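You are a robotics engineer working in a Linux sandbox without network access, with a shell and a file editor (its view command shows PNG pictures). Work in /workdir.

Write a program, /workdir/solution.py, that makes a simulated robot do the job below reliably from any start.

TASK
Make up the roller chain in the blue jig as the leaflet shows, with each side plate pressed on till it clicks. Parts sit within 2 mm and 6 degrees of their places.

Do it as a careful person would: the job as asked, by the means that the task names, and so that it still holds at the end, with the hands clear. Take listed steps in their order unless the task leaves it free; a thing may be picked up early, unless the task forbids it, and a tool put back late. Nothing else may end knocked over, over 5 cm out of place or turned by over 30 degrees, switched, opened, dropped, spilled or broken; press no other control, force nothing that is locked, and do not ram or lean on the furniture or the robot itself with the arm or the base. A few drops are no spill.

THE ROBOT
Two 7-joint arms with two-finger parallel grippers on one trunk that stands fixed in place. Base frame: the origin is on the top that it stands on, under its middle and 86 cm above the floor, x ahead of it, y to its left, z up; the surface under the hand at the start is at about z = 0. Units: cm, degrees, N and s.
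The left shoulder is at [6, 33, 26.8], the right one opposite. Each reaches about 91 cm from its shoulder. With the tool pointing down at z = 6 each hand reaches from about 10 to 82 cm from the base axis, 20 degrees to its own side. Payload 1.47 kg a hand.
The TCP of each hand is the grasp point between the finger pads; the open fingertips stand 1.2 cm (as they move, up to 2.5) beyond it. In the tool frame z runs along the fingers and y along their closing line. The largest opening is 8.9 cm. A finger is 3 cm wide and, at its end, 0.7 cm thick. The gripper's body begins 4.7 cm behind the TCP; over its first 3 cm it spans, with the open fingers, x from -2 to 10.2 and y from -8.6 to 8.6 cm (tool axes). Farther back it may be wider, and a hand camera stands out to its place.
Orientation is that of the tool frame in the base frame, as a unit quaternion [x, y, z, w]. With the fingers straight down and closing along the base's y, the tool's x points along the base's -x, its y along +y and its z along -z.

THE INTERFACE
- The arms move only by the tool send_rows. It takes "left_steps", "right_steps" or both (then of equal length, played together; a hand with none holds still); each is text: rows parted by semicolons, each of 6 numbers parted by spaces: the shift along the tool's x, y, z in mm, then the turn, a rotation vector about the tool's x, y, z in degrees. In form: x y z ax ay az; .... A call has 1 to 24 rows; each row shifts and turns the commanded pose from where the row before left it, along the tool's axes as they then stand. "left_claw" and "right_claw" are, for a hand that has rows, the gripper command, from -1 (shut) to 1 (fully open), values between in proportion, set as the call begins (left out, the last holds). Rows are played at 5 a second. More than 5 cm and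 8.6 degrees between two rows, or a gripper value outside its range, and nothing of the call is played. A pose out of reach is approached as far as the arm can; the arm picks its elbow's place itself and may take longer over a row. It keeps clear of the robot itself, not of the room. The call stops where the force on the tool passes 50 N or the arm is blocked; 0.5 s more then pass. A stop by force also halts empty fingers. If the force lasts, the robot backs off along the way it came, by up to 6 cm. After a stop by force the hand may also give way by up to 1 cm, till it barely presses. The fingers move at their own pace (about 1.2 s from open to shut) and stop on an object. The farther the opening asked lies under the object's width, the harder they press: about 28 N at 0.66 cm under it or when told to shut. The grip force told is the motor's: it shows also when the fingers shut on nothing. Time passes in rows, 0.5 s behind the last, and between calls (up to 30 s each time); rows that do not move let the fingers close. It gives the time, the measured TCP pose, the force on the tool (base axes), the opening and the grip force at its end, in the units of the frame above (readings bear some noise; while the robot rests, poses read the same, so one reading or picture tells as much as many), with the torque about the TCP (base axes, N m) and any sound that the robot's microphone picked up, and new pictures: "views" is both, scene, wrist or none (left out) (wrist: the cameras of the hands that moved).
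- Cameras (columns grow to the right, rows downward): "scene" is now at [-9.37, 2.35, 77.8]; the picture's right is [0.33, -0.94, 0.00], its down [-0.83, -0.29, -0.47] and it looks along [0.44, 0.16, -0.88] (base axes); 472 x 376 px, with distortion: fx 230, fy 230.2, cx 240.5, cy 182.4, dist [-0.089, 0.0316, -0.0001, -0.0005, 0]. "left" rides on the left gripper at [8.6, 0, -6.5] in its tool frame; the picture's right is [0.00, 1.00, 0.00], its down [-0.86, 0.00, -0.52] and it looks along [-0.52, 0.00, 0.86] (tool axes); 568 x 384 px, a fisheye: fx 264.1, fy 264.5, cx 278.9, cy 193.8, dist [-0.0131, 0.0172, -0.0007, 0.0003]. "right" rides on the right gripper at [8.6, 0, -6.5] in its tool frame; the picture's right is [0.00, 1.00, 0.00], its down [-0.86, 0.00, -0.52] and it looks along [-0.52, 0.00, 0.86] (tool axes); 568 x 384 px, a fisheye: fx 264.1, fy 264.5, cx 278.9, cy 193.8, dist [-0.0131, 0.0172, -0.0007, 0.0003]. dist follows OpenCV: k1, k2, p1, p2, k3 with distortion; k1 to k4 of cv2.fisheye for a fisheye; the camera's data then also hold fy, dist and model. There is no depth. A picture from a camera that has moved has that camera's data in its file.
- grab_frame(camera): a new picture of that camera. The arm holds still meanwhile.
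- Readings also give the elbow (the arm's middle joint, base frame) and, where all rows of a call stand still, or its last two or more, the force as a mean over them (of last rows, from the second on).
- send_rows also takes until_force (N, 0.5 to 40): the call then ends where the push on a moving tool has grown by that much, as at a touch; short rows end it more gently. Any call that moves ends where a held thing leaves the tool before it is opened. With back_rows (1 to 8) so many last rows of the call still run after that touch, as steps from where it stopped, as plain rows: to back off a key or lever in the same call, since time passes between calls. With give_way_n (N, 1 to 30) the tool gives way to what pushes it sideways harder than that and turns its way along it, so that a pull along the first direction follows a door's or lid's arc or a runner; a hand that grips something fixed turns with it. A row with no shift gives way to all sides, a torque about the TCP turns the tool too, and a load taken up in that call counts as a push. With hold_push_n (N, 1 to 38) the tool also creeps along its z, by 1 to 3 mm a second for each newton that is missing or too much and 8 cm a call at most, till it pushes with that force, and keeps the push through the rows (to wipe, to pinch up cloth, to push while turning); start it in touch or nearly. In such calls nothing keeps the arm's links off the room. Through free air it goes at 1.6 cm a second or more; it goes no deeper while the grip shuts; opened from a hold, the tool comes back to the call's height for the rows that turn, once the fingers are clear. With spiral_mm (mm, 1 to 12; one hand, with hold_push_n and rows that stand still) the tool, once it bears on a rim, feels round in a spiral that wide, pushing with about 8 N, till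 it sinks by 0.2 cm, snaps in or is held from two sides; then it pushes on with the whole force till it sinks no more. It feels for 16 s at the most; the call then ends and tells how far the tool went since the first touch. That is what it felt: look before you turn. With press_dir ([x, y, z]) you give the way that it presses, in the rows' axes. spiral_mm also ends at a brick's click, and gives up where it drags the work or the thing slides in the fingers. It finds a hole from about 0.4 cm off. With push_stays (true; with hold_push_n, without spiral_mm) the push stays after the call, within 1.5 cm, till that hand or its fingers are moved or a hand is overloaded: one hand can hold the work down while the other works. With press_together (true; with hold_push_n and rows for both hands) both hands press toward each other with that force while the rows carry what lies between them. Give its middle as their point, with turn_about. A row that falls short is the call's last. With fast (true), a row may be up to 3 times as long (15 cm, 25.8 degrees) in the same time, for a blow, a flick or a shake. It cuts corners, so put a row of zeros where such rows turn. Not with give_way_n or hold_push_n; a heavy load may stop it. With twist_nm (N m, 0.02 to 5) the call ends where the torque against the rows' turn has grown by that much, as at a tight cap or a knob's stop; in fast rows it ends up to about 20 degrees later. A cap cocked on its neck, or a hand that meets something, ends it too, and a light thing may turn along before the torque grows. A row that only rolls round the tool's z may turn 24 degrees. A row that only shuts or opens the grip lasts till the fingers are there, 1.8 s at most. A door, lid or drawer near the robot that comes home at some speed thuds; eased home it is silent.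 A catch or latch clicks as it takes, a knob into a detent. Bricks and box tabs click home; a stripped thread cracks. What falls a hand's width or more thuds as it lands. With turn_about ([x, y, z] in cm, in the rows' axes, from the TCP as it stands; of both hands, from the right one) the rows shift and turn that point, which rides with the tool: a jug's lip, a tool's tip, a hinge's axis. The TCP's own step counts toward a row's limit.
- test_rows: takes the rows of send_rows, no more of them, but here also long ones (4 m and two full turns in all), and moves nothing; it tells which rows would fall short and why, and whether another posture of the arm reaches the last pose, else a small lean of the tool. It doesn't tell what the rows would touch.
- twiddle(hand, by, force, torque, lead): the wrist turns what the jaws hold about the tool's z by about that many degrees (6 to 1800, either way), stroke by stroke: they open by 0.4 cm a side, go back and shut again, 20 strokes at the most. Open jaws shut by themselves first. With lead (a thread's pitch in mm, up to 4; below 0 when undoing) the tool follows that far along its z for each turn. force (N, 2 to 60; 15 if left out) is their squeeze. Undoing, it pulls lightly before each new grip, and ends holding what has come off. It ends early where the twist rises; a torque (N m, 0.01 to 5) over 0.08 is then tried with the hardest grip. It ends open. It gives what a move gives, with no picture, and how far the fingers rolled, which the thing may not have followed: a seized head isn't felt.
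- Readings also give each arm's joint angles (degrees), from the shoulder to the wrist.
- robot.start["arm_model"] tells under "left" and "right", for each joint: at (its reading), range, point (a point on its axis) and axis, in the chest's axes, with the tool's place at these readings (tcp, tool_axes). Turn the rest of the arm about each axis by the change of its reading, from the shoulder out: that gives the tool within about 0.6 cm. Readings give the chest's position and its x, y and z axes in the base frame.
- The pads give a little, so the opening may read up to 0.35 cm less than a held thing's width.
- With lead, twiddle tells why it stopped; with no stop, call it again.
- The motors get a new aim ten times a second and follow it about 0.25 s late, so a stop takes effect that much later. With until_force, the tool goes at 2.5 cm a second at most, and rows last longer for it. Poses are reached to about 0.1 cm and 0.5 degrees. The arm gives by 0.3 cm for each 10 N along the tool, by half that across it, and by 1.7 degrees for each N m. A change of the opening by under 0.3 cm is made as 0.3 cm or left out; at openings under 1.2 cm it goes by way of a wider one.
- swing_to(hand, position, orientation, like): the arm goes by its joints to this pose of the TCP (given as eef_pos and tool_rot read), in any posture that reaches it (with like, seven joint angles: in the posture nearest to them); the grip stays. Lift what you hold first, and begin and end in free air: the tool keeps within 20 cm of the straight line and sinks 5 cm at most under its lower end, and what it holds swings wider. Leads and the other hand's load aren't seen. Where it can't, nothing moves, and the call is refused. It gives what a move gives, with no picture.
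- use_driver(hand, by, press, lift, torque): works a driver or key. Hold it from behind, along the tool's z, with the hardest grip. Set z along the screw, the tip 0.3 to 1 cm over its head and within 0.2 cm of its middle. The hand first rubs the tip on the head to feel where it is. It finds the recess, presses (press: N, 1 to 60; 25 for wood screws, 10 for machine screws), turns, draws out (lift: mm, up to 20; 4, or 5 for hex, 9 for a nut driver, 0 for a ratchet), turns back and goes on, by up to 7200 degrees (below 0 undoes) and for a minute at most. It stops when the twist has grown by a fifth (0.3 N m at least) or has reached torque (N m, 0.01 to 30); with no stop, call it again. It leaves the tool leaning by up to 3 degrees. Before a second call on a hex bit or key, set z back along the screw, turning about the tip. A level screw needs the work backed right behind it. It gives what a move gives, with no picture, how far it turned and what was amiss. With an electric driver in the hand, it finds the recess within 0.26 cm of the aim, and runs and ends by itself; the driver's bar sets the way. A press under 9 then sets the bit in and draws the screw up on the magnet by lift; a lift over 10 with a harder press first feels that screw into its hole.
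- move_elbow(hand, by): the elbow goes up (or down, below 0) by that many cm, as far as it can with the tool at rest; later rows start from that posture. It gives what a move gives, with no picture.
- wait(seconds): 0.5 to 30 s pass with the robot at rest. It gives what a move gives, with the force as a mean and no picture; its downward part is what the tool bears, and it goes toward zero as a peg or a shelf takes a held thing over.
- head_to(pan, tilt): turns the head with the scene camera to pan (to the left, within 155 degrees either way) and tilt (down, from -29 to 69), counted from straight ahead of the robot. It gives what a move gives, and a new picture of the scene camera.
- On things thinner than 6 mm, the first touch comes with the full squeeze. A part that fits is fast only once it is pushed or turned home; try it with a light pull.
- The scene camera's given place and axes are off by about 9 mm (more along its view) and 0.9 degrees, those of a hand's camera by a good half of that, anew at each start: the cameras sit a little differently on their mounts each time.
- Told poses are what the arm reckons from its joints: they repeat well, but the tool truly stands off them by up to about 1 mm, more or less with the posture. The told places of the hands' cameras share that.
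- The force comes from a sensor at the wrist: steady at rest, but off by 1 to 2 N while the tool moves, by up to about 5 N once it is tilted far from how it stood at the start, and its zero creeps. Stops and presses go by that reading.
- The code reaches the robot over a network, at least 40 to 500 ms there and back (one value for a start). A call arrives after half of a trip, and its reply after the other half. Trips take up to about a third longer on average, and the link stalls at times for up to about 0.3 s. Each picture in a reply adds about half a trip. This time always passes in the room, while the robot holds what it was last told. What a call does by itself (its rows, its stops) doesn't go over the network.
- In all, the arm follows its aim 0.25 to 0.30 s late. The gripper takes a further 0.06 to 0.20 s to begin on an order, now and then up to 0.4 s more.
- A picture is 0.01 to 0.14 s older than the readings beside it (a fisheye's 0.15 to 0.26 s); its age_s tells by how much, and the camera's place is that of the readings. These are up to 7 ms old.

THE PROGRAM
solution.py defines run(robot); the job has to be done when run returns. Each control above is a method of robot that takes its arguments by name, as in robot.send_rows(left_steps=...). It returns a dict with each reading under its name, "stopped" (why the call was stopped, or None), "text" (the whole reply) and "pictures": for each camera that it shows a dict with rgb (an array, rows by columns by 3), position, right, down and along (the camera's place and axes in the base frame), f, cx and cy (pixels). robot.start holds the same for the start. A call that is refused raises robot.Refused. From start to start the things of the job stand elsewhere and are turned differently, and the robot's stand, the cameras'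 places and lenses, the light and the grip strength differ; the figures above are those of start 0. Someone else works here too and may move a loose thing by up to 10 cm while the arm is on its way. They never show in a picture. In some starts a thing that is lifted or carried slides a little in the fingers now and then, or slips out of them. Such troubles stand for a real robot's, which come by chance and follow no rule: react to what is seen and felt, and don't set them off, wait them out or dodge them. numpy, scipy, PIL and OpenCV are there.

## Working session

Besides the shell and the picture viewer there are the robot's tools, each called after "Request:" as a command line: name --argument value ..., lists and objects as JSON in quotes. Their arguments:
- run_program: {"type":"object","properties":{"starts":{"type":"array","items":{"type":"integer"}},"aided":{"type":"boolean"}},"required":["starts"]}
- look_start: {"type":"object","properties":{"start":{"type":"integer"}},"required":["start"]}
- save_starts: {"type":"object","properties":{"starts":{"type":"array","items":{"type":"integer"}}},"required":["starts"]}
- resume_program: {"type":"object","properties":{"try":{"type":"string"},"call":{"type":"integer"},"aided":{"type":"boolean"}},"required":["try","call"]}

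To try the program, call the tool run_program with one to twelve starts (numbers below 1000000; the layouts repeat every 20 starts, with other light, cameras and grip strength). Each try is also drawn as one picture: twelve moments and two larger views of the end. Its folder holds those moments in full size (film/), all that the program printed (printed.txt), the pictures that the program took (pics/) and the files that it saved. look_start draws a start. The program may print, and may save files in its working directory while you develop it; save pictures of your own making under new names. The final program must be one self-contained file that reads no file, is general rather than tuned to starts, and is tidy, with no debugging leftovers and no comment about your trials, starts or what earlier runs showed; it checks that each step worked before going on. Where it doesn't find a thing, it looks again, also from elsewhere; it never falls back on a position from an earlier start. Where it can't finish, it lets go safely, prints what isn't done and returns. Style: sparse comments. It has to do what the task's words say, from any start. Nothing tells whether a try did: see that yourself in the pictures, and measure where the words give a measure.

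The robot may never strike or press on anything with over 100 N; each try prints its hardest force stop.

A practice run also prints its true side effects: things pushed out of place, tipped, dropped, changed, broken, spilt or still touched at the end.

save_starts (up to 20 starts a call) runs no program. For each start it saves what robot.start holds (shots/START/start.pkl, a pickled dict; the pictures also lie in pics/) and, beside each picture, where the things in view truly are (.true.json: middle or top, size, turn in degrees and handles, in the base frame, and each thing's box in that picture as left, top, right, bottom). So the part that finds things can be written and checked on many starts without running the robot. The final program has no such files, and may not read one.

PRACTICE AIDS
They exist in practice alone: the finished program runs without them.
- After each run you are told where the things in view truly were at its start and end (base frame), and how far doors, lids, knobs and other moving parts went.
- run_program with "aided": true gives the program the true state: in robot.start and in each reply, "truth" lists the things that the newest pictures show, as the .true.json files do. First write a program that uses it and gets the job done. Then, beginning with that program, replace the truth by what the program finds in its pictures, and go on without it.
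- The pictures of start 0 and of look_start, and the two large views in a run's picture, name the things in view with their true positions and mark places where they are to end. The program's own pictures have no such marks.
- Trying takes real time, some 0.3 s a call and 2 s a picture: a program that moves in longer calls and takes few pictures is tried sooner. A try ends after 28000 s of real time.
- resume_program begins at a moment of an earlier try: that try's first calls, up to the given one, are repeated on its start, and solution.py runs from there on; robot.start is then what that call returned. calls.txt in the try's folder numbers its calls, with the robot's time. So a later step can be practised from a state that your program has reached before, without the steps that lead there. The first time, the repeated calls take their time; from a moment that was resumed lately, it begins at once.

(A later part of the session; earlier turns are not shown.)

```bash
cd /workdir && cat dev/p2_find.py
```

```text
# ---------------------------------------------------------------- finding things

def find_jig(view, z):
    """Misfits and rough poses of the jig-sized blue patches in the picture, were they at height z."""
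    blue = cv2.blur(view.blueness, (3, 3)) - np.median(view.blueness).clip(-0.2, 0.1) > 0.6
    blue = cv2.morphologyEx(blue.astype(np.uint8), cv2.MORPH_OPEN, np.ones((2, 2), np.uint8))
    count, labels = cv2.connectedComponents(blue)
    found = []
    for k in range(1, count):
        pixels = np.argwhere(labels == k)[:, ::-1]
        if len(pixels) < 200:
            continue
        points = view.on_plane(pixels, z)[:, :2].astype(np.float32)
        middle, (length, width), yaw = cv2.minAreaRect(points)
        if length < width:
            length, width, yaw = width, length, yaw + 90
        misfit = abs(np.log(length / 23.3)) + 0.5 * abs(np.log(max(width, 0.1) / 6.4))
        if misfit < 0.35:
            found.append((misfit, level([*middle, z], 90 + wrap(yaw - 90, 180))))
    return sorted(found, key=lambda f: f[0])


class Part:
    def __init__(self, shape, T, score=0.0):
        self.shape, self.T, self.score = shape, T, score

    @property
    def middle(self):
        return apply(self.T, self.shape.middle)


class Board:
    """The parts board, laid out from the jig that stands on it."""

    LOW, HIGH = np.array([-30.0, -11.5]), np.array([30.0, 15.5])

    def __init__(self, jig):
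        self.jig = jig
        self.z = jig[2, 3] - JIG_HEIGHT

    def holds(self, points, margin=0.0):
        """Which points are over the board, or within margin of its three open sides."""
        local = apply(inv(self.jig), points)[..., :2]
        return ((local > self.LOW - [margin, 0]) & (local < self.HIGH + margin)).all(-1)

    def over_jig(self, points):
        return (abs(apply(inv(self.jig), points)[..., :2]) < [11.5, 3.0]).all(-1)

    def fixtures(self):
        """Points on the jig, its cleats and the plates' stands."""
        low = STAND_HEIGHT - JIG_HEIGHT
        blocks = [(0, 0, 11.5, 3, 0), (0, 0, 9, 4.3, low), (0, 0, 12.8, 2, low)]
        blocks += [(x, 10.5, 2.4, 0.45, low) for x in (-8.5, 0, 8.5)]
        return apply(self.jig, np.concatenate([grid(x + span(-a, a, 0.5), y + span(-b, b, 0.5), z)
                                               for x, y, a, b, z in blocks]))

    def surroundings(self):
        """Points on the board, on the bench round it and on the leaflet that leans behind it."""
        ground = apply(self.jig, grid(span(-42, 42, 0.7), span(self.LOW[1], 28, 0.7), -JIG_HEIGHT))
        ground[~self.holds(ground, 0.3), 2] = 0.0
        leaflet = grid(span(-26, 22, 0.7), self.LOW[1], span(0, 26, 0.7))
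        leaflet[:, 1] -= 0.39 * leaflet[:, 2]
        return np.r_[ground, apply(self.jig, leaflet - UP * self.jig[2, 3])]

    def coloured(self, view, colour, margin=-0.3):
        """Pixels over the board that are greyer, or yellower, than its wood."""
        rows, columns = view.blueness.shape
        pixels = np.stack(np.meshgrid(np.arange(0, columns, 4), np.arange(0, rows, 4)), -1) + 1.5
        ground = view.on_plane(pixels, self.z)
        near = view.sees(ground) & (norm(ground - view.camera[:3, 3], axis=1) < 36)
        wood, shown = (cv2.resize((near & self.holds(ground, m)).reshape(pixels.shape[:2]).astype(np.uint8),
                                  (columns, rows), interpolation=cv2.INTER_NEAREST) > 0 for m in (-0.3, margin))
        if not wood.any():
            return wood
        tint = cv2.GaussianBlur(view.blueness, (0, 0), 1.0)
        tint = tint - np.percentile(tint[wood], 40)
        return shown & ((tint > 0.22) & (tint < 1.0) if colour == 'grey' else tint < -0.3)

    def jig_mask(self, view):
        corners = grid((0, 1.5), (-3.1, 3.1), (-JIG_HEIGHT, 0))
        blocks = [corners + [x, 0, 0] for x in np.linspace(-11.6, 10.1, 16)]
        chain = [(corners + [x, 0, JIG_HEIGHT]) * [1, 0.42, 2] for x in np.linspace(-10.2, 8.7, 14)]
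        return view.silhouette([apply(self.jig, b) for b in blocks + chain]) > 0

    def unexplained(self, view, colour, things):
        """Pixels of the colour, on or near the board, that none of the things accounts for."""
        hulls = [apply(T, h) for shape, T in things if shape.colour == colour for h in shape.hulls]
        known = cv2.dilate(view.silhouette(hulls), np.ones((5, 5), np.uint8)) > 0
        return opened(self.coloured(view, colour, 8.0) & ~known, 4)


def opened(mask, size):
    return cv2.morphologyEx(mask.astype(np.uint8), cv2.MORPH_OPEN, np.ones((size, size), np.uint8))


def patches(view, mask, z):
    """The mask's patches as (area in square cm, place at height z, pixels), the largest first."""
    count, labels, stats, middles = cv2.connectedComponentsWithStats(mask)
    places = view.on_plane(middles[1:], z) if count > 1 else np.zeros((0, 3))
    areas = stats[1:, cv2.CC_STAT_AREA] * (norm(places - view.camera[:3, 3], axis=1) / view.K[0, 0]) ** 2
    return [(areas[k], places[k], labels == k + 1) for k in np.argsort(-areas) if areas[k] > 1.2]


def edge_field(view, blur, known):
    """Edge direction as a doubled angle, its length saturating with contrast, bar the known things' edges."""
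    slopes = [cv2.Sobel(c, cv2.CV_32F, 1, 0) + 1j * cv2.Sobel(c, cv2.CV_32F, 0, 1) for c in view.channels]
    field = sum(s * s for s in slopes)
    field = field / (abs(field) + (8 * view.noise) ** 2)
    spent = np.zeros(field.shape, np.uint8)
    for shape, T in known:
        for pixel in view.contour(shape, T, known)[1]:
            cv2.circle(spent, tuple(int(v) for v in np.round(pixel)), 2, 1, -1)
    field[spent > 0] = 0
    return cv2.GaussianBlur(field.real, (0, 0), blur) + 1j * cv2.GaussianBlur(field.imag, (0, 0), blur)


def search(views, masks, shape, guesses, shifts, blur, known=()):
    """The guesses, each moved by the shift that best lays it on the pictures' edges and masks, best first."""
    middle = apply(guesses[0], shape.middle)
    fields = [edge_field(v, max(0.8, blur * v.K[0, 0] / norm(middle - v.camera[:3, 3])), known) for v in views]
    moves = [np.round(v.project(middle + shifts) - v.project(middle)).astype(int) for v in views]
    body = shape.middle + 0.8 * (shape.points[::len(shape.points) // 30] - shape.middle)

    def sample(image, at, move):
        at = np.clip(np.round(at).astype(int)[None] + move[:, None], 0, np.array(image.shape[::-1]) - 1)
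        return image[at[..., 1], at[..., 0]]

    found = []
    for T in guesses:
        score = np.zeros(len(shifts))
        for view, mask, field, move in zip(views, masks, fields, moves):
            _, outline, normals = view.contour(shape, T)
            if len(outline) >= 30:
                along = (normals[:, 0] - 1j * normals[:, 1]) ** 2
                score += (sample(field, outline[::2], move) * along[::2]).real.mean(1)
                score += 0.3 * sample(mask, view.project(apply(T, body)), move).mean(1)
        found.append((score.max(), pose(shifts[score.argmax()]) @ T))
    return [T for _, T in sorted(found, key=lambda f: -f[0])]


def settle(views, shape, T, slack=(0.5, 0.5, 0.0, 0.0, 0.0, 8.0), **more):
    """Like fit, but with the slack along and about level axes under the shape."""
    return fit(views, shape, T, slack, frame=level(apply(T, shape.middle), heading(T)), **more)


def resting_poses(shape):
    """How the shape can lie on the board, with its middle over the origin, and how far it can be turned."""
    if shape is SIDE_PLATE:
        return [(shift(z=STAND_HEIGHT), 180), (np.eye(4), 180)]
    if shape is ROLLER_LINK:
        return [(np.eye(4), 180), (shift(0, ROLLER_HEIGHT / 2, 1.2) @ turn('x', 90), 180)]
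    return [(np.eye(4), 180), (shift(0, 1.6, 1.08) @ turn('x', 103), 360)]


def explain(view, mask, patch, shapes, z):
    """The part, resting at height z, that best accounts for one coloured patch of the picture."""
    middle = np.argwhere(patch)[:, ::-1].mean(0)
    shifts = grid(span(-2.1, 2.1, 0.1), span(-2.1, 2.1, 0.1), 0)
    best = None
    for shape in shapes:
        for rest, turns in resting_poses(shape):
            place = view.on_plane(middle, z + apply(rest, shape.middle)[2])[0] * [1, 1, 0] + z * UP
            guesses = [level(place, yaw) @ rest for yaw in range(0, turns, 10)]
            for T in search([view], [mask], shape, guesses, shifts, 0.07)[:2]:
                T = settle([view], shape, T, reaches=(4, 3, 2, 1.5))
                cover = view.covers(shape, T) > 0
                if (cover & patch).sum() <= 0.3 * min(cover.sum(), patch.sum()):
                    continue
                score = view.agreement(shape, T) * min(1.0, 0.4 + 1.5 * mask[cover].mean())
                if best is None or score > best.score:
                    best = Part(shape, T, score)
    return best


def find_parts(view, board, shapes, within=True):
    """The parts of these shapes, all of one colour, that stand upright on the board beside the jig."""
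    mask = board.coloured(view, shapes[0].colour) & ~board.jig_mask(view) & within
    left, found = opened(mask, 2), []
    for _ in range(14):
        for area, place, patch in patches(view, left, board.z + 1)[:1]:
            if area > 16:
                pixels = np.argwhere(patch)
                far = norm(pixels - pixels[norm(pixels - pixels.mean(0), axis=1).argmax()], axis=1)
                patch[tuple(pixels[far > 4.5 * view.K[0, 0] / norm(place - view.camera[:3, 3])].T)] = False
            part = explain(view, mask, patch, shapes, board.z)
            if part is not None and part.score > 0.55:
                found.append(part)
                patch = cv2.dilate(view.covers(part.shape, part.T), np.ones((7, 7), np.uint8)) > 0
            left[patch] = 0
    return [part for part in found if tilt(part.T) < 10]


def find_askew(views, board, shape, place, known):
    """The part near place, however it lies, from views on several sides; None if there is none."""
    fresh = [board.unexplained(view, shape.colour, known) for view in views]
    masks = [0.5 * mask + 0.5 * board.coloured(view, shape.colour, 8.0) for view, mask in zip(views, fresh)]
    spots = place + grid(span(-3, 3, 0.3), span(-3, 3, 0.3), span(-3, 3, 0.3))
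    votes = sum(map_coordinates(cv2.blur(mask * 1.0, (15, 15)), view.project(spots).T[::-1], order=0)
                for view, mask in zip(views, fresh))
    if votes.max() < 0.3 * len(views):
        return None
    place = spots[votes > 0.8 * votes.max()].mean(0)
    guesses = [pose(place, Rot.from_euler('xyz', angles, degrees=True)) @ pose(-shape.middle) for angles in
               grid(range(-80, 280 if shape is PIN_LINK else 100, 20), range(-40, 41, 20), range(0, 180, 15))]
    shifts = grid(*[span(-1.5, 1.5, 0.25)] * 3)
    parts = []
    for T in search(views, masks, shape, guesses, shifts, 0.15, known)[:16]:
        T = fit(views, shape, T, [0.5, 0.5, 0.5, 15, 15, 10], known, reaches=(7, 5, 4, 3, 2, 1.5))
        new = np.mean([mask[view.covers(shape, T) > 0].mean() for view, mask in zip(views, fresh)])
        if shape is not PIN_LINK and T[2, 2] < 0:
            T = T @ shift(z=shape.height) @ turn('x', 180)
        parts.append(Part(shape, T, np.mean([v.agreement(shape, T, known) for v in views]) * min(1.0, 4 * new)))
    best = max(parts, key=lambda part: part.score)
    log('askew', shape.name, inv(board.jig) @ pose(best.middle), 'tilt', tilt(best.T), 'up', best.T[:3, 2], 'scores', sorted([p.score for p in parts])[::-3], 'T', best.T)  #D
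    return best if best.score > 0.45 else None
```

```bash
cd /workdir && cat dev/p3_arm.py
```

```text
# ---------------------------------------------------------------- arms

class Trouble(Exception):
    pass


class Dropped(Trouble):
    pass


FINGERS_DOWN = turn('x', 180)
STILL = np.zeros(6)
WIDE = 8.9
HAND_BOXES = np.array([((-2, 0, -7.7), (10.2, 8.6, -4.7)), ((-4.5, 0, -19), (11, 8.6, -7.7)),
                       ((-9, 0, -32), (9, 12, -19))])


def raised(T, height):
    return shift(z=height) @ T


def tool_at(p, yaw):
    """Fingers down, the camera's side towards yaw."""
    return level(p, yaw) @ FINGERS_DOWN


def clearance(tool, opening, width, points):
    """How far the hand keeps from the points as it closes from opening to width; below 0 it hits them."""
    boxes = np.r_[finger_boxes(opening), HAND_BOXES]
    boxes[0, 0, 1], boxes[0, 1, 2] = width / 2 - 0.1, fingertip(width) - 0.15
    local = apply(inv(tool), points)
    local[:, 1] = abs(local[:, 1])
    local = local[local[:, 1] < 13]
    return min(np.maximum(low - local, local - high).max(1).min(initial=1.0) for low, high in boxes)


class Arm:
    def __init__(self, robot, side):
        self.robot, self.side = robot, side
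        self.mount = np.eye(4)
        self.calibrated = False
        self.load = None
        self.clicks = 0
        self.read(robot.start, fresh=True)
        self.camera = inv(self.T) @ camera_pose(robot.start['pictures'][side])
        self.shoulder = np.array(robot.start['arm_model'][side]['point'][0])

    def read(self, reply, fresh=False):
        self.reply = reply
        self.T = pose(reply[self.side + '_eef_pos'], Rot.from_quat(reply[self.side + '_tool_rot']))
        self.opening = reply[self.side + '_grip_width']
        self.force = np.array(reply[self.side + '_contact_force'])
        self.joints = reply[self.side + '_joint angles']
        self.clicks += any(word in str(reply.get('heard')) for word in ('snap', 'click'))
        if fresh:
            self.aim, self.readings = self.T, 1

    def check_load(self):
        if self.load and (self.opening < 0.15 or 'left the tool' in str(self.reply.get('stopped'))):
            self.load = None
            raise Dropped('a part slipped out of the fingers')

    def azimuth(self, p):
        return np.degrees(np.arctan2(p[1] - self.shoulder[1], p[0] - self.shoulder[0]))

    def twist(self, p, yaw):
        """About how far the last joint stands from its middle with the hand at p, heading yaw."""
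        return wrap(yaw - self.azimuth(p))

    def margin(self, p):
        """How far p lies inside the ring that the hand reaches with its fingers down."""
        radius = norm((p - self.shoulder)[..., :2], axis=-1)
        return np.minimum(radius - 17.0, 72.0 - radius)

    def within_reach(self, T, margin=7.0):
        out = (T[:3, 3] - self.shoulder) * [1, 1, 0]
        return pose(unit(out) * np.clip(norm(out), 17.0 + margin, 72.0 - margin) - out) @ T

    def steps(self, rows):
        return {self.side + '_steps': '; '.join(' '.join('%.3f' % v for v in np.r_[r[:3] * 10, r[3:]]) for r in rows)}

    def send(self, rows, opening=None, **options):
        """Play the rows; returns why they were stopped, if they were."""
        if opening is not None:
            options[self.side + '_claw'] = float(np.clip(2 * opening / WIDE - 1, -1, 1))
        before, stopped = self.aim, None
        while rows and not stopped:
            self.read(self.robot.send_rows(**self.steps(rows[:24]), **options))
            log_reply(self)  #D
            for row in rows[:24]:
                self.aim = self.aim @ from_vector(row)
            rows, stopped = rows[24:], self.reply['stopped']
        # The joints stick a little, so the commanded pose is reckoned from several readings.
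        off = to_vector(inv(self.aim) @ self.T)
        astray = norm(off[:3]) > 0.2 or norm(off[3:]) > 1
        if stopped or norm(self.force) < 3 or norm(off[:3]) > 0.2 + 0.04 * norm(self.force):
            fresh = stopped or astray or norm((self.aim - before)[:3, 3]) > 6
            self.readings = 1 if fresh else min(self.readings + 1, 4)
            self.aim = self.aim @ from_vector(off / self.readings)
        self.check_load()
        return stopped

    def rows_through(self, goals, step, swing=8):
        rows, here = [], self.aim
        for goal in goals:
            travel, spin = goal[:3, 3] - here[:3, 3], to_vector(inv(here) @ goal)[3:]
            count = int(max(1, np.ceil(norm(travel) / step), np.ceil(norm(spin) / swing)))
            last = here
            for share in np.arange(1, count + 1) / count:
                T = pose(travel * share) @ here @ from_vector(np.r_[0, 0, 0, spin * share])
                rows.append(to_vector(inv(last) @ T))
                last = T
            here = goal
        return rows

    def move(self, *goals, step=3.5, pause=0, **options):
        """Go through the poses in straight lines; returns whether the last was reached."""
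        stopped = self.send(self.rows_through(goals, step) + [STILL] * pause, **options)
        off = to_vector(inv(goals[-1]) @ self.T)
        return not stopped and norm(off[:3]) < 0.5 and norm(off[3:]) < 2

    def route(self, goal, clear):
        """Up to the height clear, across, and down to the goal, never twisting past the wrist's stop."""
        height = max(clear, min(self.T[2, 3], goal[2, 3]))
        start, end = (raised(T, max(0.0, height - T[2, 3])) for T in (self.aim, goal))
        way = [start] if height > self.aim[2, 3] + 0.05 else []
        twists = [self.twist(T[:3, 3], heading(T)) for T in (start, end)]
        if norm((end - start)[:2, 3]) > 10 or abs(twists[1] - twists[0]) > 90:
            middle = self.within_reach(pose((start + end)[:3, 3] / 2), min(7.0, self.margin(end[:3, 3]) + 3))[:3, 3]
            way.append(tool_at(middle, self.azimuth(middle) + np.mean(twists)))
        if height > goal[2, 3] + 0.05:
            way.append(end)
        return way + [goal]

    def reaches(self, goal, clear):
        rows = self.rows_through(self.route(goal, clear), step=20, swing=40)
        return 'every row is in reach' in self.robot.test_rows(**self.steps(rows))['text']

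    def travel(self, goal, clear, **options):
        if self.T[2, 3] > clear - 0.5 and abs(self.joints[2]) > 30 and self.margin(self.T[:3, 3]) > 3:
            self.read(self.robot.move_elbow(hand=self.side, by=25), fresh=True)
        return self.move(*self.route(goal, clear), **options)

    def turn_shoulder(self, angle):
        """With the hand at rest, bring the first joint to this angle by turning the third against it."""
        like = list(self.joints)
        like[0], like[2] = angle, like[2] + like[0] - angle
        self.read(self.robot.swing_to(hand=self.side, position=self.reply[self.side + '_eef_pos'],
                                      orientation=self.reply[self.side + '_tool_rot'], like=like), fresh=True)
        log('SHOULDER', like, self.joints)  #D

    def descend(self, depth, force, step=0.125):
        """Feel straight down; returns whether something was touched."""
        count = int(np.clip(np.ceil(depth / step), 1, 24))
        row = np.r_[self.T[:3, :3].T @ (-UP * depth / count), 0, 0, 0]
        return bool(self.send([row] * count, until_force=force))

    def rise(self, height, step=1.5):
        self.move(raised(self.aim, height), step=step)

    def shut(self):
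        self.send([STILL], opening=0)

    def open(self, opening):
        self.load = None
        self.send([STILL], opening=opening)

    def look(self):
        self.read(self.robot.wait(seconds=0.5))
        self.check_load()
        picture = self.robot.grab_frame(camera=self.side)['pictures'][self.side]
        view = View(picture, self.mount, camera_pose(picture) @ inv(self.camera), self.opening)
        log_view(self, view)  #D
        return view


class Load:
    """A part in the fingers: its pose in the tool's frame and, given a view, how it looked when taken."""

    def __init__(self, shape, tool, T, view=None):
        self.shape, self.held = shape, inv(tool) @ T
        if view is not None:
            self.agreement, self.seen = view.agreement(shape, T), self.measure(view)

    def measure(self, view):
        T = view.tool @ self.held
        return inv(T) @ settle([view], self.shape, T, (0.3, 0.03, 0.3, 0, 5, 0.3), reaches=(4, 3, 2, 1.5))

    def slid(self, view):
        T = view.tool @ self.held
        points, _, normals = view.contour(self.shape, T)
        now, then = (view.project(apply(T @ offset, points)) for offset in (self.measure(view), self.seen))
        pixels = np.sqrt(np.mean(((now - then) * normals).sum(1) ** 2))
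        log('held', self.shape.name[0], self.agreement, view.agreement(self.shape, T), 'px', pixels)  #D
        return pixels > 0.6 or view.agreement(self.shape, T) < 0.7 * self.agreement

    def tool_for(self, T):
        """The upright tool pose that puts the part at T."""
        yaw = heading(T @ inv(self.held))
        return tool_at(T[:3, 3] - apply(tool_at((0, 0, 0), yaw), self.held[:3, 3]), yaw)

    def tilt_at(self, pitch):
        angle = tilt(FINGERS_DOWN @ turn('y', pitch) @ self.held)
        return angle if self.shape is PIN_LINK else min(angle, 180 - angle)

    def righting_pitch(self):
        """How far to pitch the hand so that the part, let go, comes to stand upright."""
        return min(range(-15, 56, 5), key=lambda pitch: max(self.tilt_at(pitch), 20) + 0.1 * abs(pitch))


def best_pinch(arm, part, obstacles):
    """How best to take a part however it lies: the tool's pose, the opening and the width gripped."""
    body = apply(part.T, part.shape.points)
    obstacles = obstacles[norm(obstacles - part.middle, axis=1) < 20]
    options = []
    for yaw, pitch in grid(heading(part.T) + np.arange(4) * 90, (0, -12, -24) if tilt(part.T) > 40 else 0):
        if abs(arm.twist(part.middle, yaw)) > 145:
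            continue
        frame = tool_at(part.middle, yaw) @ turn('y', pitch)
        load = Load(part.shape, frame, part.T)
        askew = max(load.tilt_at(load.righting_pitch()), 25)
        x, y, z = local = apply(inv(frame), body).T
        for along, tip in grid((0, -0.6, 0.6, -1.2, 1.2), z.max() - np.array([-0.2, 0.06, 0.3, 0.6, 1, 1.5, 2])):
            padded = (abs(x - along) < 1.4) & (z < tip - 0.03)
            if padded.sum() < 8:
                continue
            low, high = y[padded].min(), y[padded].max()
            ends = np.array([local[:, padded & (abs(y - side) < 0.08)].mean(1) for side in (low, high)])
            bite = min((tip - ends[:, 2]).min(), (1.5 - abs(ends[:, 0] - along)).min(), 0.6)
            skew = np.degrees(np.arctan2(norm((ends[1] - ends[0])[::2]), high - low))
            lever = abs(ends[:, 0].mean())
            opening = 2 * abs(y[z < tip + 0.1] - (low + high) / 2).max() + 1.0
            tool = frame @ shift(along, (low + high) / 2, tip - fingertip(high - low))
            room = min(clearance(tool, opening, high - low, obstacles), 0.25)
            merit = (10 * room + 3 * bite - 10 * max(0.2 - bite, 0) - 0.05 * max(skew, 10) - 0.03 * askew
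                     - 0.1 * (abs(along) + lever) + 0.002 * pitch)
            options.append((merit, tool, opening, high - low))
            _notes[id(tool)] = dict(yaw=yaw, pitch=pitch, along=along, room=room, bite=bite, skew=skew, askew=askew, w=high - low)  #D
    log('pinch', *['%s %.2f' % kv for kv in _notes[id(max(options, key=lambda o: o[0])[1])].items()])  #D
    return max(options, key=lambda option: option[0])[1:]
```

```bash
cd /workdir && cat dev/p4_job.py
```

```text
# ---------------------------------------------------------------- the job

STEPS = ([(PIN_LINK, k * PITCH) for k in (-2, 0, 2)] + [(ROLLER_LINK, k * PITCH) for k in (-3, -1, 1, 3)]
         + [(SIDE_PLATE, k * PITCH) for k in (-2, 0, 2)])
PIN_TOP = PIN_LENGTH - THICK
SEAT = {PIN_LINK: -THICK, ROLLER_LINK: 0.0, SIDE_PLATE: ROLLER_HEIGHT}
ENTRY = {PIN_LINK: THICK, ROLLER_LINK: PIN_TOP, SIDE_PLATE: PIN_TOP - ROLLER_HEIGHT}
FINGERTIPS_AT = {PIN_LINK: 0.8, ROLLER_LINK: 0.12, SIDE_PLATE: -0.2}
CARRY = PIN_TOP + 2.3
NUDGES = [((0, 0), (0, 0), (-1, 0)), ((0, 0), (1, 0), (0, -1), (0, 1))]
LOOKOUTS = [(0, 2, 13), (5, 7, 15), (-5, -2, 12)]


class Job:
    def __init__(self, robot):
        self.robot = robot
        self.arms = self.left, self.right = Arm(robot, 'left'), Arm(robot, 'right')
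        self.arm = None
        self.jig = pose(UP * 5)
        self.loose = []
        self.placed = {}
        self.clicked = {}
        self.clicks_before = 0
        self.unsure = True
        self.fruitless = 0

    @property
    def board(self):
        return Board(self.jig)

    @property
    def clear(self):
        """The TCP height at which empty fingers pass over everything that stands on the board."""
        return self.jig[2, 3] + PIN_TOP + 3.5

    def open_steps(self, shape=None):
        return [step for step in STEPS if step not in self.placed and shape in (None, step[0])]

    def things(self, but=None):
        return [(JIG, self.jig)] + [(step[0], self.jig @ T) for step, T in self.placed.items() if step != but]

    def known(self):
        return self.things() + [(part.shape, part.T) for part in self.loose]

    def clutter(self):
        return np.concatenate([self.board.fixtures()] + [apply(T, shape.points) for shape, T in self.known()])

    def obstacles(self):
        return np.r_[self.clutter(), self.board.surroundings()]

    def slot(self, shape, x):
        return self.jig @ shift(x, 0, SEAT[shape])

    def over_jig(self, x, y, z, yaw):
        return tool_at(apply(self.jig, np.array([x, y, z])), heading(self.jig) + yaw)

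    def lengthwise(self, *points):
        """0 or 180: the hand's heading along the jig that twists the wrist least at these points."""
        points = points or [self.jig[:3, 3]]
        return min((0, 180), key=lambda yaw: max(abs(self.arm.twist(p, heading(self.jig) + yaw)) for p in points))

    def facing(self, T, yaw):
        """The same pose of a part, its x turned towards yaw unless that twists the wrist too far."""
        def cost(T):
            return abs(wrap(heading(T) - yaw)) + 1000 * (abs(self.arm.twist(T[:3, 3], heading(T))) > 140)
        return min((T, T @ turn('z', 180)), key=cost)

    def ease(self, arm, *points):
        """How well this arm suits a move between the points; above all it has to reach the first."""
        margins = [min(arm.margin(p), 3.0) for p in points]
        return min(margins) + 100 * min(margins[0] - 0.7, 0) + 0.3 * (arm is self.arm) + 0.001 * arm.margin(points[0])

    # ------------------------------------------------------------ getting ready

    def park(self, arm):
        spot = arm.shoulder * [1, 1, 0] + [24, 22 if arm is self.left else 0, 26]
        yaw = heading(arm.T) if abs(arm.twist(spot, heading(arm.T))) < 120 else arm.azimuth(spot)
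        arm.travel(tool_at(spot, yaw), self.clear + 5)
        if arm is self.left:
            # Its shoulder housing juts out to one side and would be in the right hand's way.
            arm.turn_shoulder(15.0)

    def use(self, arm):
        if arm is not self.arm:
            self.park(self.left if arm is self.right else self.right)
            self.arm = arm
        if not (arm.calibrated or self.calibrate(0) or self.calibrate(3)):
            raise Trouble('the jig could not be measured')

    def lookouts(self):
        yield [View(picture) for picture in self.robot.start['pictures'].values()]
        for arm in self.arms:
            self.park(arm)
        for pan in (0, 40, -40):
            yield [View(self.robot.head_to(pan=pan, tilt=55)['pictures']['scene'])]
        for arm in self.arms:
            for y in (-18, 10):
                arm.travel(tool_at(arm.shoulder * [1, 1, 0] + [26, y, 26], 0), 26)
                yield [arm.look()]

    def locate_jig(self):
        for views in self.lookouts():
            found = [f for view in views for f in find_jig(view, 4.0)]
            if not found:
                continue
            votes = [sum(0.5 - m for m, U in found if norm((U - T)[:3, 3]) < 5) - misfit for misfit, T in found]
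            self.jig = found[int(np.argmax(votes))][1]
            try:
                return self.use(min(self.arms, key=lambda arm: norm((self.jig[:3, 3] - arm.shoulder)[:2])))
            except Trouble:
                self.arm = None
        raise Trouble('the jig was not found')

    def calibrate(self, back):
        """Find how the hand's camera sits on its mount, from views of the jig all round."""
        arm, yaw, others = self.arm, self.lengthwise(), self.things()[1:]
        arm.mount = np.eye(4)
        arm.travel(arm.within_reach(self.over_jig(0, 0, 17, yaw) @ shift(-2 - back)), self.clear + 5, opening=WIDE)
        views = [arm.look()]
        found = [T for _, T in find_jig(views[0], self.jig[2, 3]) if norm((T - self.jig)[:3, 3]) < 12]
        fits = [fit(views, JIG, T, [2, 2, 2, 1, 1, 3], others, reaches=(r, r, 5, 3, 2, 1.5))
                for r in (6, 12) for T in found + [self.jig]]
        jig = max(fits, key=lambda T: views[0].agreement(JIG, T, others))
        if views[0].agreement(JIG, jig, others) < 0.55:
            return False
        jig = level(jig[:3, 3], heading(jig))
        middle = arm.within_reach(tool_at(jig[:3, 3] + 8 * UP, heading(jig) + yaw), 9)
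        twist = arm.twist(middle[:3, 3], heading(middle))
        near, far = sorted((-180, -90, 90, 180), key=lambda angle: abs(twist + angle))[:2]
        moves = [shift(-4, 0, 1.5), shift(4, 0, 1.5), turn('y', -18), turn('y', 22)]
        moves += [turn('z', -angle) for angle in (np.sign(near) * 15, np.sign(near) * 45, near, far)]
        for move in moves:
            arm.travel(middle @ move, self.clear)
            views.append(arm.look())
            jig = fit(views, JIG, jig, [1, 1, 1, 0, 0, 2], others, reaches=(12, 8, 5, 3, 2), calibrate=True)
            arm.mount = views[0].mount
        jig = fit(views, JIG, jig, [1, 1, 1, 0, 0, 2], others, reaches=(2, 1.5, 1.5), calibrate=True)
        log('CALIBRATED', jig, views[0].mount, [v.agreement(JIG, jig, others) for v in views])  #D
        arm.mount, arm.calibrated = views[0].mount, min(v.agreement(JIG, jig, others) for v in views) > 0.55
        if arm.calibrated:
            self.jig = jig
        return arm.calibrated

    # ------------------------------------------------------------ keeping track of the parts

    def survey(self):
        """Note the parts that stand ready on the board; returns the pictures."""
        arm, yaw = self.arm, self.lengthwise()
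        ahead, y, z = LOOKOUTS[self.fruitless % len(LOOKOUTS)]
        self.loose, views = [], []
        for x in sorted((-21, 0, 21), key=lambda x: x * np.sign(self.jig[1, 3] - arm.T[1, 3])):
            arm.travel(arm.within_reach(self.over_jig(x + ahead, y, z, yaw)), self.clear + 3, opening=WIDE)
            views.append(arm.look())
            for shapes in ([PIN_LINK, ROLLER_LINK], [SIDE_PLATE]):
                for part in find_parts(views[-1], self.board, shapes):
                    same = [p for p in self.loose if norm((p.middle - part.middle)[:2]) < 2]
                    if all(p.score < part.score for p in same):
                        self.loose = [p for p in self.loose if p not in same] + [part]
        log('SURVEY', *['%s(%.1f %.1f %d %.2f)' % (p.shape.name[0], *apply(inv(self.jig), p.middle)[:2], heading(p.T), p.score) for p in self.loose])  #D
        return views

    def strays(self, views, shape):
        """Where something of the shape's colour is not accounted for, the likeliest places first."""
        board, found = self.board, []
        for view in views:
            for area, place, _ in patches(view, board.unexplained(view, shape.colour, self.known()), board.z + 1):
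                z = board.z + 2.5 if board.over_jig(place) else board.z + 1 if board.holds(place) else 1.0
                place = view.on_plane(view.project(place), z)[0]
                found.append((min(area, 8, 200 / area) * (1 if board.holds(place) else 0.1), place))
        places = []
        while found:
            votes = [sum(w for w, q in found if norm((q - p)[:2]) < 2.5) + weight for weight, p in found]
            places.append(found[int(np.argmax(votes))][1])
            found = [f for f in found if norm((f[1] - places[-1])[:2]) > 3]
        log('strays', *[apply(inv(self.jig), p) for p in places[:5]])  #D
        return places

    def gather(self, shape):
        """Look the board over, and fetch back a part of this shape that is not standing ready."""
        views = self.survey()
        if sum(part.shape is shape for part in self.loose) < len(self.open_steps(shape)):
            if any(self.rescue(shape, place) for place in self.strays(views, shape)[:3]):
                return
            self.fruitless += 1
            if self.fruitless % len(LOOKOUTS):
                return
        self.unsure = False
        for kind, x in list(self.placed):
            pinned = any(SEAT[other] > SEAT[kind] and abs(at - x) < 1.5 * PITCH for other, at in self.placed)
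            if not (pinned or kind is SIDE_PLATE or self.in_seat(kind, x)):
                log('STRUCK OFF', kind.name, x)  #D
                del self.placed[kind, x]
                self.unsure = True

    def in_seat(self, shape, x):
        seat = self.facing(self.jig @ self.placed[shape, x], heading(self.arm.T))
        others = self.things(but=(shape, x))
        above = tool_at([*seat[:2, 3], self.clear], heading(seat)) @ shift(-3)
        self.arm.travel(self.arm.within_reach(above, 0.5), self.clear, opening=6)
        view = self.arm.look()
        T = fit([view], shape, seat, [0.1, 0.1, 0.1, 0, 0, 2], others, reaches=(4, 2, 1.5))
        log('placed', shape.name[0], inv(seat) @ T, view.agreement(shape, T, others))  #D
        return view.agreement(shape, T, others) > 0.5 and norm((T - seat)[:3, 3]) < 0.3

    def views_round(self, place):
        arm, obstacles = self.arm, self.obstacles()
        spot = arm.within_reach(pose([*place[:2], self.clear + 2.5]), 3)[:3, 3]
        tools = [tool_at(spot, arm.azimuth(spot) + twist) for twist in range(-120, 121, 30)]
        tools = [T for T in tools if clearance(T, WIDE, WIDE, obstacles) > 0.5]
        if arm.twist(arm.T[:3, 3], heading(arm.T)) > 0:
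            tools.reverse()
        views = []
        for T in [tools[k] for k in (0, len(tools) // 2, -1) if tools]:
            arm.travel(T, T[2, 3], opening=WIDE)
            views.append(arm.look())
        return views

    def rescue(self, shape, place):
        """Move a part that cannot be taken as it lies onto the bare board; returns whether there was one."""
        self.unsure = True
        self.use(max(self.arms, key=lambda arm: self.ease(arm, place)))
        arm, views = self.arm, self.views_round(place)
        part = views and find_askew(views, self.board, shape, place, self.known())
        if not part:
            return False
        for _, x in self.open_steps(shape):
            off = inv(self.slot(shape, x)) @ part.T
            if norm(off[:3, 3]) < 0.25 and tilt(off) < 3 and abs(wrap(heading(off), 180)) < 5:
                log('ADOPTED', x)  #D
                self.placed[shape, x] = shift(x, 0, SEAT[shape])
                return True
        tool, opening, width = best_pinch(arm, part, self.obstacles())
        if arm.travel(tool @ shift(z=-5), self.clear + 2.5, opening=opening):
            if arm.move(tool, step=0.3, until_force=5) or norm((arm.T - tool)[:3, 3]) < 0.4:
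                arm.shut()
                log('pinched', arm.opening, arm.T[:3, 3] - tool[:3, 3])  #D
                if arm.opening > max(0.2, width - 2.5):
                    arm.load = Load(shape, tool, part.T)
                    arm.rise(1.0, step=0.4)
                    self.set_down()
                    return True
                arm.open(opening)
            arm.move(tool @ shift(z=-5), step=1.5)
        return True

    def free_places(self, load, hand):
        """Poses that put hand's origin on the bare board, the roomiest and handiest first."""
        local = grid(span(-26, 26, 2), span(-8, 12, 2), -JIG_HEIGHT)
        spots = apply(self.jig, local)
        room = np.minimum(cKDTree(self.clutter()[:, :2]).query(spots[:, :2])[0], 3.6)
        home = max(self.arms, key=lambda arm: arm.margin(self.jig[:3, 3]))
        reach = np.minimum(np.minimum(self.arm.margin(spots), home.margin(spots) + 1), 5)
        cost = 0.01 * norm(spots - self.arm.T[:3, 3], axis=1) - 3 * room - 0.5 * reach
        if load.tilt_at(0) > 40:
            # Near an end of the board and leaning outwards, there is room to try again.
            up = (FINGERS_DOWN @ load.held)[:3, 2]
            yaws = 180 * (local[:, 0] < 0) - np.degrees(np.arctan2(up[1], up[0]))
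            cost += 0.03 * abs(local[:, 1] - 2) - 0.08 * abs(local[:, 0])
        else:
            yaws = np.full(len(spots), -heading(hand @ load.held))
        options = [(c + extra, level(spot, heading(self.jig) + yaw + more)) for c, spot, yaw in zip(cost, spots, yaws)
                   for more, extra in ((0, 0), (180, 1.0 * (load.tilt_at(0) > 40)), (90, 2), (-90, 2))]
        return [T for _, T in sorted(options, key=lambda option: option[0] + 0.001 * abs(
            wrap(heading(option[1]) - heading(self.arm.T))))]

    def set_down(self):
        """Put the held part on the bare board, as nearly upright as the hand can."""
        arm, load, obstacles = self.arm, self.arm.load, self.obstacles()
        hand = FINGERS_DOWN @ turn('y', load.righting_pitch())
        lowest = apply(hand, np.r_[apply(load.held, load.shape.points), grid((-1.5, 1.5), 0, fingertip(arm.opening))])
        middle = apply(hand @ load.held, load.shape.middle)
        hand = shift(-middle[0], -middle[1], -lowest[:, 2].min()) @ hand
        clear, opening = self.jig[2, 3] + CARRY + hand[2, 3], min(arm.opening + 1.5, WIDE)
        for T in self.free_places(load, hand)[:200]:
            goal = T @ hand
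            if (abs(arm.twist(goal[:3, 3], heading(goal))) < 135
                    and clearance(raised(goal, 0.4), opening, arm.opening, obstacles) > 0.3
                    and arm.reaches(goal, clear) and arm.travel(raised(goal, 2.2), clear, step=2.5)):
                arm.descend(2.6, 3)
                log('SET DOWN', inv(self.jig) @ T, 'pitch', load.righting_pitch(), 'short', arm.T[2, 3] - goal[2, 3])  #D
                arm.open(opening)
                arm.move(arm.aim @ shift(z=-4), step=1.5)
                self.loose.append(Part(load.shape, level(T[:3, 3], heading(goal @ load.held))))
                return
        raise Trouble('there is no room to set a %s down' % load.shape.name)

    # ------------------------------------------------------------ making up the chain

    def grasp(self, part):
        tips = max(part.T[2, 3] + FINGERTIPS_AT[part.shape], min(part.T[2, 3], self.board.z) + 0.06)
        return tool_at([*part.T[:2, 3], tips + fingertip(part.shape.width)], heading(part.T))

    def locate(self, part, top):
        """Fix the part's pose from the view above it and a nearer one; returns whether it stands level."""
        shape, arm = part.shape, self.arm
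        arm.move(raised(self.grasp(part), 4.4), raised(self.grasp(part), 3.4), step=2.5)
        views, ray, fits = [top, arm.look()], part.middle - top.camera[:3, 3], []
        for rise in (0, STAND_HEIGHT) if shape is SIDE_PLATE else (0,):
            T = pose(ray * (self.board.z + rise - part.T[2, 3]) / ray[2]) @ part.T
            fits.append(settle(views, shape, T, (0.3, 0.3, 0.15, 0, 0, 3), reaches=(3, 2, 1.5, 1.5)))
        part.T = max(fits, key=lambda T: sum(view.agreement(shape, T) for view in views))
        lean = tilt(settle(views, shape, part.T, (0.3, 0.3, 0.15, 5, 5, 3), reaches=(2, 1.5, 1.5)))
        log('part', shape.name[0], inv(self.jig) @ part.T, [v.agreement(shape, part.T) for v in views], 'lean', lean)  #D
        return min(view.agreement(shape, part.T) for view in views) > 0.55 and lean < 6

    def grab(self, part, opening):
        arm, shape, goal = self.arm, part.shape, self.grasp(part)
        if arm.move(raised(goal, 0.8), step=0.4, until_force=5):
            if arm.move(goal, step=0.2, until_force=5) or norm((arm.T - goal)[:3, 3]) < 0.15:
                arm.shut()
                if abs(arm.opening - shape.width) < 0.25:
                    view = arm.look()
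                    centred = level([*view.tool[:2, 3], 0], heading(view.tool))
                    along = apply(inv(centred), part.T[:3, 3])
                    T = settle([view], shape, centred @ shift(along[0], 0, along[2]), (0.05, 0.1, 0, 0, 0, 0.4),
                               reaches=(4, 2, 1.5, 1.5))
                    arm.load = Load(shape, view.tool, T, view)
                    return True
                arm.open(opening)
        log('GRAB FAILED', arm.T[:3, 3] - goal[:3, 3], arm.opening)  #D
        arm.rise(4)
        return False

    def pick(self, shape, x):
        """Take the handiest part of this shape; returns whether it is now in the fingers."""
        slot = self.slot(shape, x)[:3, 3]
        arm, part = max(((arm, part) for arm in self.arms for part in self.loose if part.shape is shape),
                        key=lambda c: self.ease(c[0], c[1].middle, slot) - 0.002 * norm(c[1].middle - slot))
        self.use(arm)
        self.loose.remove(part)
        part.T = self.facing(part.T, heading(self.jig) + self.lengthwise(slot, part.middle))
        above, obstacles = raised(self.grasp(part), 5.0) @ shift(-5), self.obstacles()
        openings = [o for o in shape.width + np.array([1.5, 0.9])
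                    if clearance(raised(self.grasp(part), 0.1), o, shape.width, obstacles) > 0.1]
        if openings:
            arm.travel(above, self.clear, opening=openings[0])
            top = arm.look()
            near = np.zeros(top.blueness.shape, np.uint8)
            cv2.circle(near, tuple(int(v) for v in top.project(part.middle)), 90, 1, -1)
            seen = [p for p in find_parts(top, self.board, [shape], near > 0) if norm(p.middle - part.middle) < 2]
            if seen:
                part = Part(shape, self.facing(seen[0].T, heading(arm.T)))
                if self.locate(part, top) and self.grab(part, openings[0]):
                    return True
            elif self.board.coloured(top, shape.colour)[top.covers(shape, part.T) > 0].mean() < 0.3:
                log('gone')  #D
                self.unsure = True
                return False
        log('AWKWARD', openings)  #D
        self.rescue(shape, part.middle)
        return False

    def aim(self, shape, x, views):
        """Where the part is to sit, from the jig and the pins as pictured; None if they are not as expected."""
        others = self.things()[1:]
        jig = fit(views, JIG, self.jig, [0.3, 0.3, 0.3, 0.2, 0.2, 0.5], others, reaches=(7, 4, 2, 1.5, 1.5))
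        log('jig', inv(self.jig) @ jig, [v.agreement(JIG, jig, others) for v in views])  #D
        if max(view.agreement(JIG, jig, others) for view in views) < 0.35:
            return None
        self.jig, tips = jig, []
        for end in ENDS:
            tip = np.array([x + end, 0, 0])
            for step in self.placed:
                if step[0] is PIN_LINK and shape is not PIN_LINK and abs(step[1] - tip[0]) < PITCH:
                    T = fit(views[:1], PIN_LINK, jig @ self.placed[step], [0.04, 0.04, 0, 0, 0, 1],
                            self.things(step), reaches=(3, 2, 1.5))
                    log('pin', views[0].agreement(PIN_LINK, T, self.things(step)))  #D
                    tip = apply(inv(jig) @ T, np.array([tip[0] - step[1], 0, 0]))
            tips.append(tip * [1, 1, 0])
        run = tips[1] - tips[0]
        return jig @ level((tips[0] + tips[1]) / 2 + SEAT[shape] * UP, np.degrees(np.arctan2(run[1], run[0])))

    def insert(self, seat, nudges):
        """Feel the held part into its seat; returns whether it went in."""
        arm, load = self.arm, self.arm.load
        entry = ENTRY[load.shape]
        nudge, home, force = (0.06, 0.16, 4) if load.shape is PIN_LINK else (0.1, 0.4, 8)
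        for dx, dy in nudges:
            goal = load.tool_for(seat @ shift(nudge * dx - 0.03, nudge * dy))
            if not all(arm.move(raised(goal, entry + gap), step=1.0, pause=1) for gap in (0.65, 0.45, 0.3, 0.15)):
                return False
            arm.descend(entry + 0.45, force, step=0.08)
            short = arm.T[2, 3] - goal[2, 3]
            log('INSERT', load.shape.name[0], dx, dy, apply(inv(goal), arm.T[:3, 3]), arm.force)  #D
            if home < short < (0.45 if load.shape is PIN_LINK else entry - 0.4):
                arm.send([STILL] * 2, hold_push_n=force + 2, spiral_mm=2)
                short = arm.T[2, 3] - goal[2, 3]
                log('SPIRAL', apply(inv(goal), arm.T[:3, 3]), arm.force)  #D
            # A link that is well onto its pins is let go: drawn back, it could take a pin link along.
            if short < max(home, entry - 0.6):
                return True
            arm.rise(entry + 0.8 - short, step=0.5)
        return False

    def place(self, shape, x):
        arm, load = self.arm, self.arm.load
        self.clicks_before = self.left.clicks + self.right.clicks
        arm.rise(1.0, step=0.5)
        for nudges in NUDGES if arm.margin(self.slot(shape, x)[:3, 3]) > 0.3 else ():
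            high = raised(load.tool_for(self.facing(self.slot(shape, x), heading(arm.T))), CARRY - SEAT[shape])
            arm.travel(high @ shift(-5), high[2, 3], step=2.5)
            views = [arm.look()]
            if load.slid(views[0]):
                log('SLID')  #D
                break
            arm.move(high, raised(high, -1.4), step=2.5)
            views.append(arm.look())
            seat = None if load.slid(views[1]) else self.aim(shape, x, views)
            if seat is None:
                log('SLID or no aim')  #D
                break
            if self.insert(self.facing(seat, heading(arm.T)), nudges):
                arm.open(shape.width + 1.2)
                arm.rise(self.clear - arm.T[2, 3])
                self.placed[shape, x] = inv(self.jig) @ seat
                if not self.in_seat(shape, x):
                    log('NOT SEATED')  #D
                    del self.placed[shape, x]
                    self.unsure = True
                return
        else:
            log('MISSED')  #D
            self.unsure = True
        self.set_down()

    def press(self, x):
        """Press a side plate home with the shut fingertips, between its two pins; returns whether it clicked."""
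        top = apply(self.jig @ self.placed[SIDE_PLATE, x], UP * (THICK + fingertip(0)))
        self.use(max(self.arms, key=lambda arm: min(arm.margin(top), 0.3) + 0.1 * (arm is self.arm)))
        arm = self.arm
        yaw = min((heading(self.jig) + t for t in (-90, 90)), key=lambda yaw: abs(arm.twist(top, yaw)))
        for across in (0, -0.3, 0.3):
            goal = tool_at(top, yaw) @ shift(across)
            arm.travel(raised(goal, 1.5), self.clear, opening=0)
            if all(arm.move(raised(goal, gap), step=1.0) for gap in (1.0, 0.8, 0.6)):
                arm.descend(1.0, 4)
                log('touch', arm.T[:3, 3] - goal[:3, 3])  #D
                for _ in range(20):
                    arm.send([np.r_[arm.T[:3, :3].T @ np.r_[arm.force[:2] * 0.012, -0.12], 0, 0, 0]])
                    clicked = self.left.clicks + self.right.clicks > self.clicks_before
                    if arm.force[2] > (12 if clicked else 43):
                        break
                log('PRESS', arm.T[:3, 3] - goal[:3, 3], arm.force, clicked)  #D
                arm.move(raised(goal, 0.3), step=0.4)
            arm.move(raised(goal, 3), step=1.5)
            if self.left.clicks + self.right.clicks > self.clicks_before:
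                return True
        return False

    def advance(self):
        """Do the next thing that the job needs."""
        for shape, x in self.placed:
            if shape is SIDE_PLATE and x not in self.clicked:
                self.clicked[x] = self.press(x)
                return
        shape, x = self.open_steps()[0]
        if self.unsure or not any(part.shape is shape for part in self.loose):
            self.gather(shape)
        elif self.pick(shape, x):
            sabotage(self, shape, x)  #D
            self.place(shape, x)

    def work(self):
        self.locate_jig()
        most, idle = 0, 0
        while self.open_steps() or len(self.clicked) < 3:
            try:
                self.advance()
            except Dropped:
                log('DROPPED')  #D
                self.unsure = True
            most, idle = (len(self.placed), 0) if len(self.placed) > most else (most, idle + 1)
            if idle > 16:
                raise Trouble('no %s could be brought to its place' % self.open_steps()[0][0].name)

    def withdraw(self):
        arm = self.arm
        if arm is None:
            return
        try:
            if arm.load:
                self.set_down()
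        except (Trouble, self.robot.Refused):
            if arm.load:
                arm.descend(arm.T[2, 3] - self.board.z, 3)
                arm.open(arm.opening + 1.5)
        arm.rise(max(0.0, self.clear - arm.T[2, 3]))
        arm.move(raised(arm.aim, max(0.0, self.clear + 8 - arm.T[2, 3])), opening=WIDE)
        arm.look()  #D

    def undone(self):
        missing = ['%s at %+.1f cm along the jig is not in place' % (shape.name, x) for shape, x in self.open_steps()]
        return missing + ['side plate at %+.1f cm did not click' % x for shape, x in self.placed
                          if shape is SIDE_PLATE and not self.clicked.get(x)]


def run(robot):
    job = Job(robot)
    try:
        job.work()
    except (Trouble, robot.Refused) as trouble:
        print('Stopped:', trouble)
    job.withdraw()
    for line in job.undone():
        print('Not done:', line)
```

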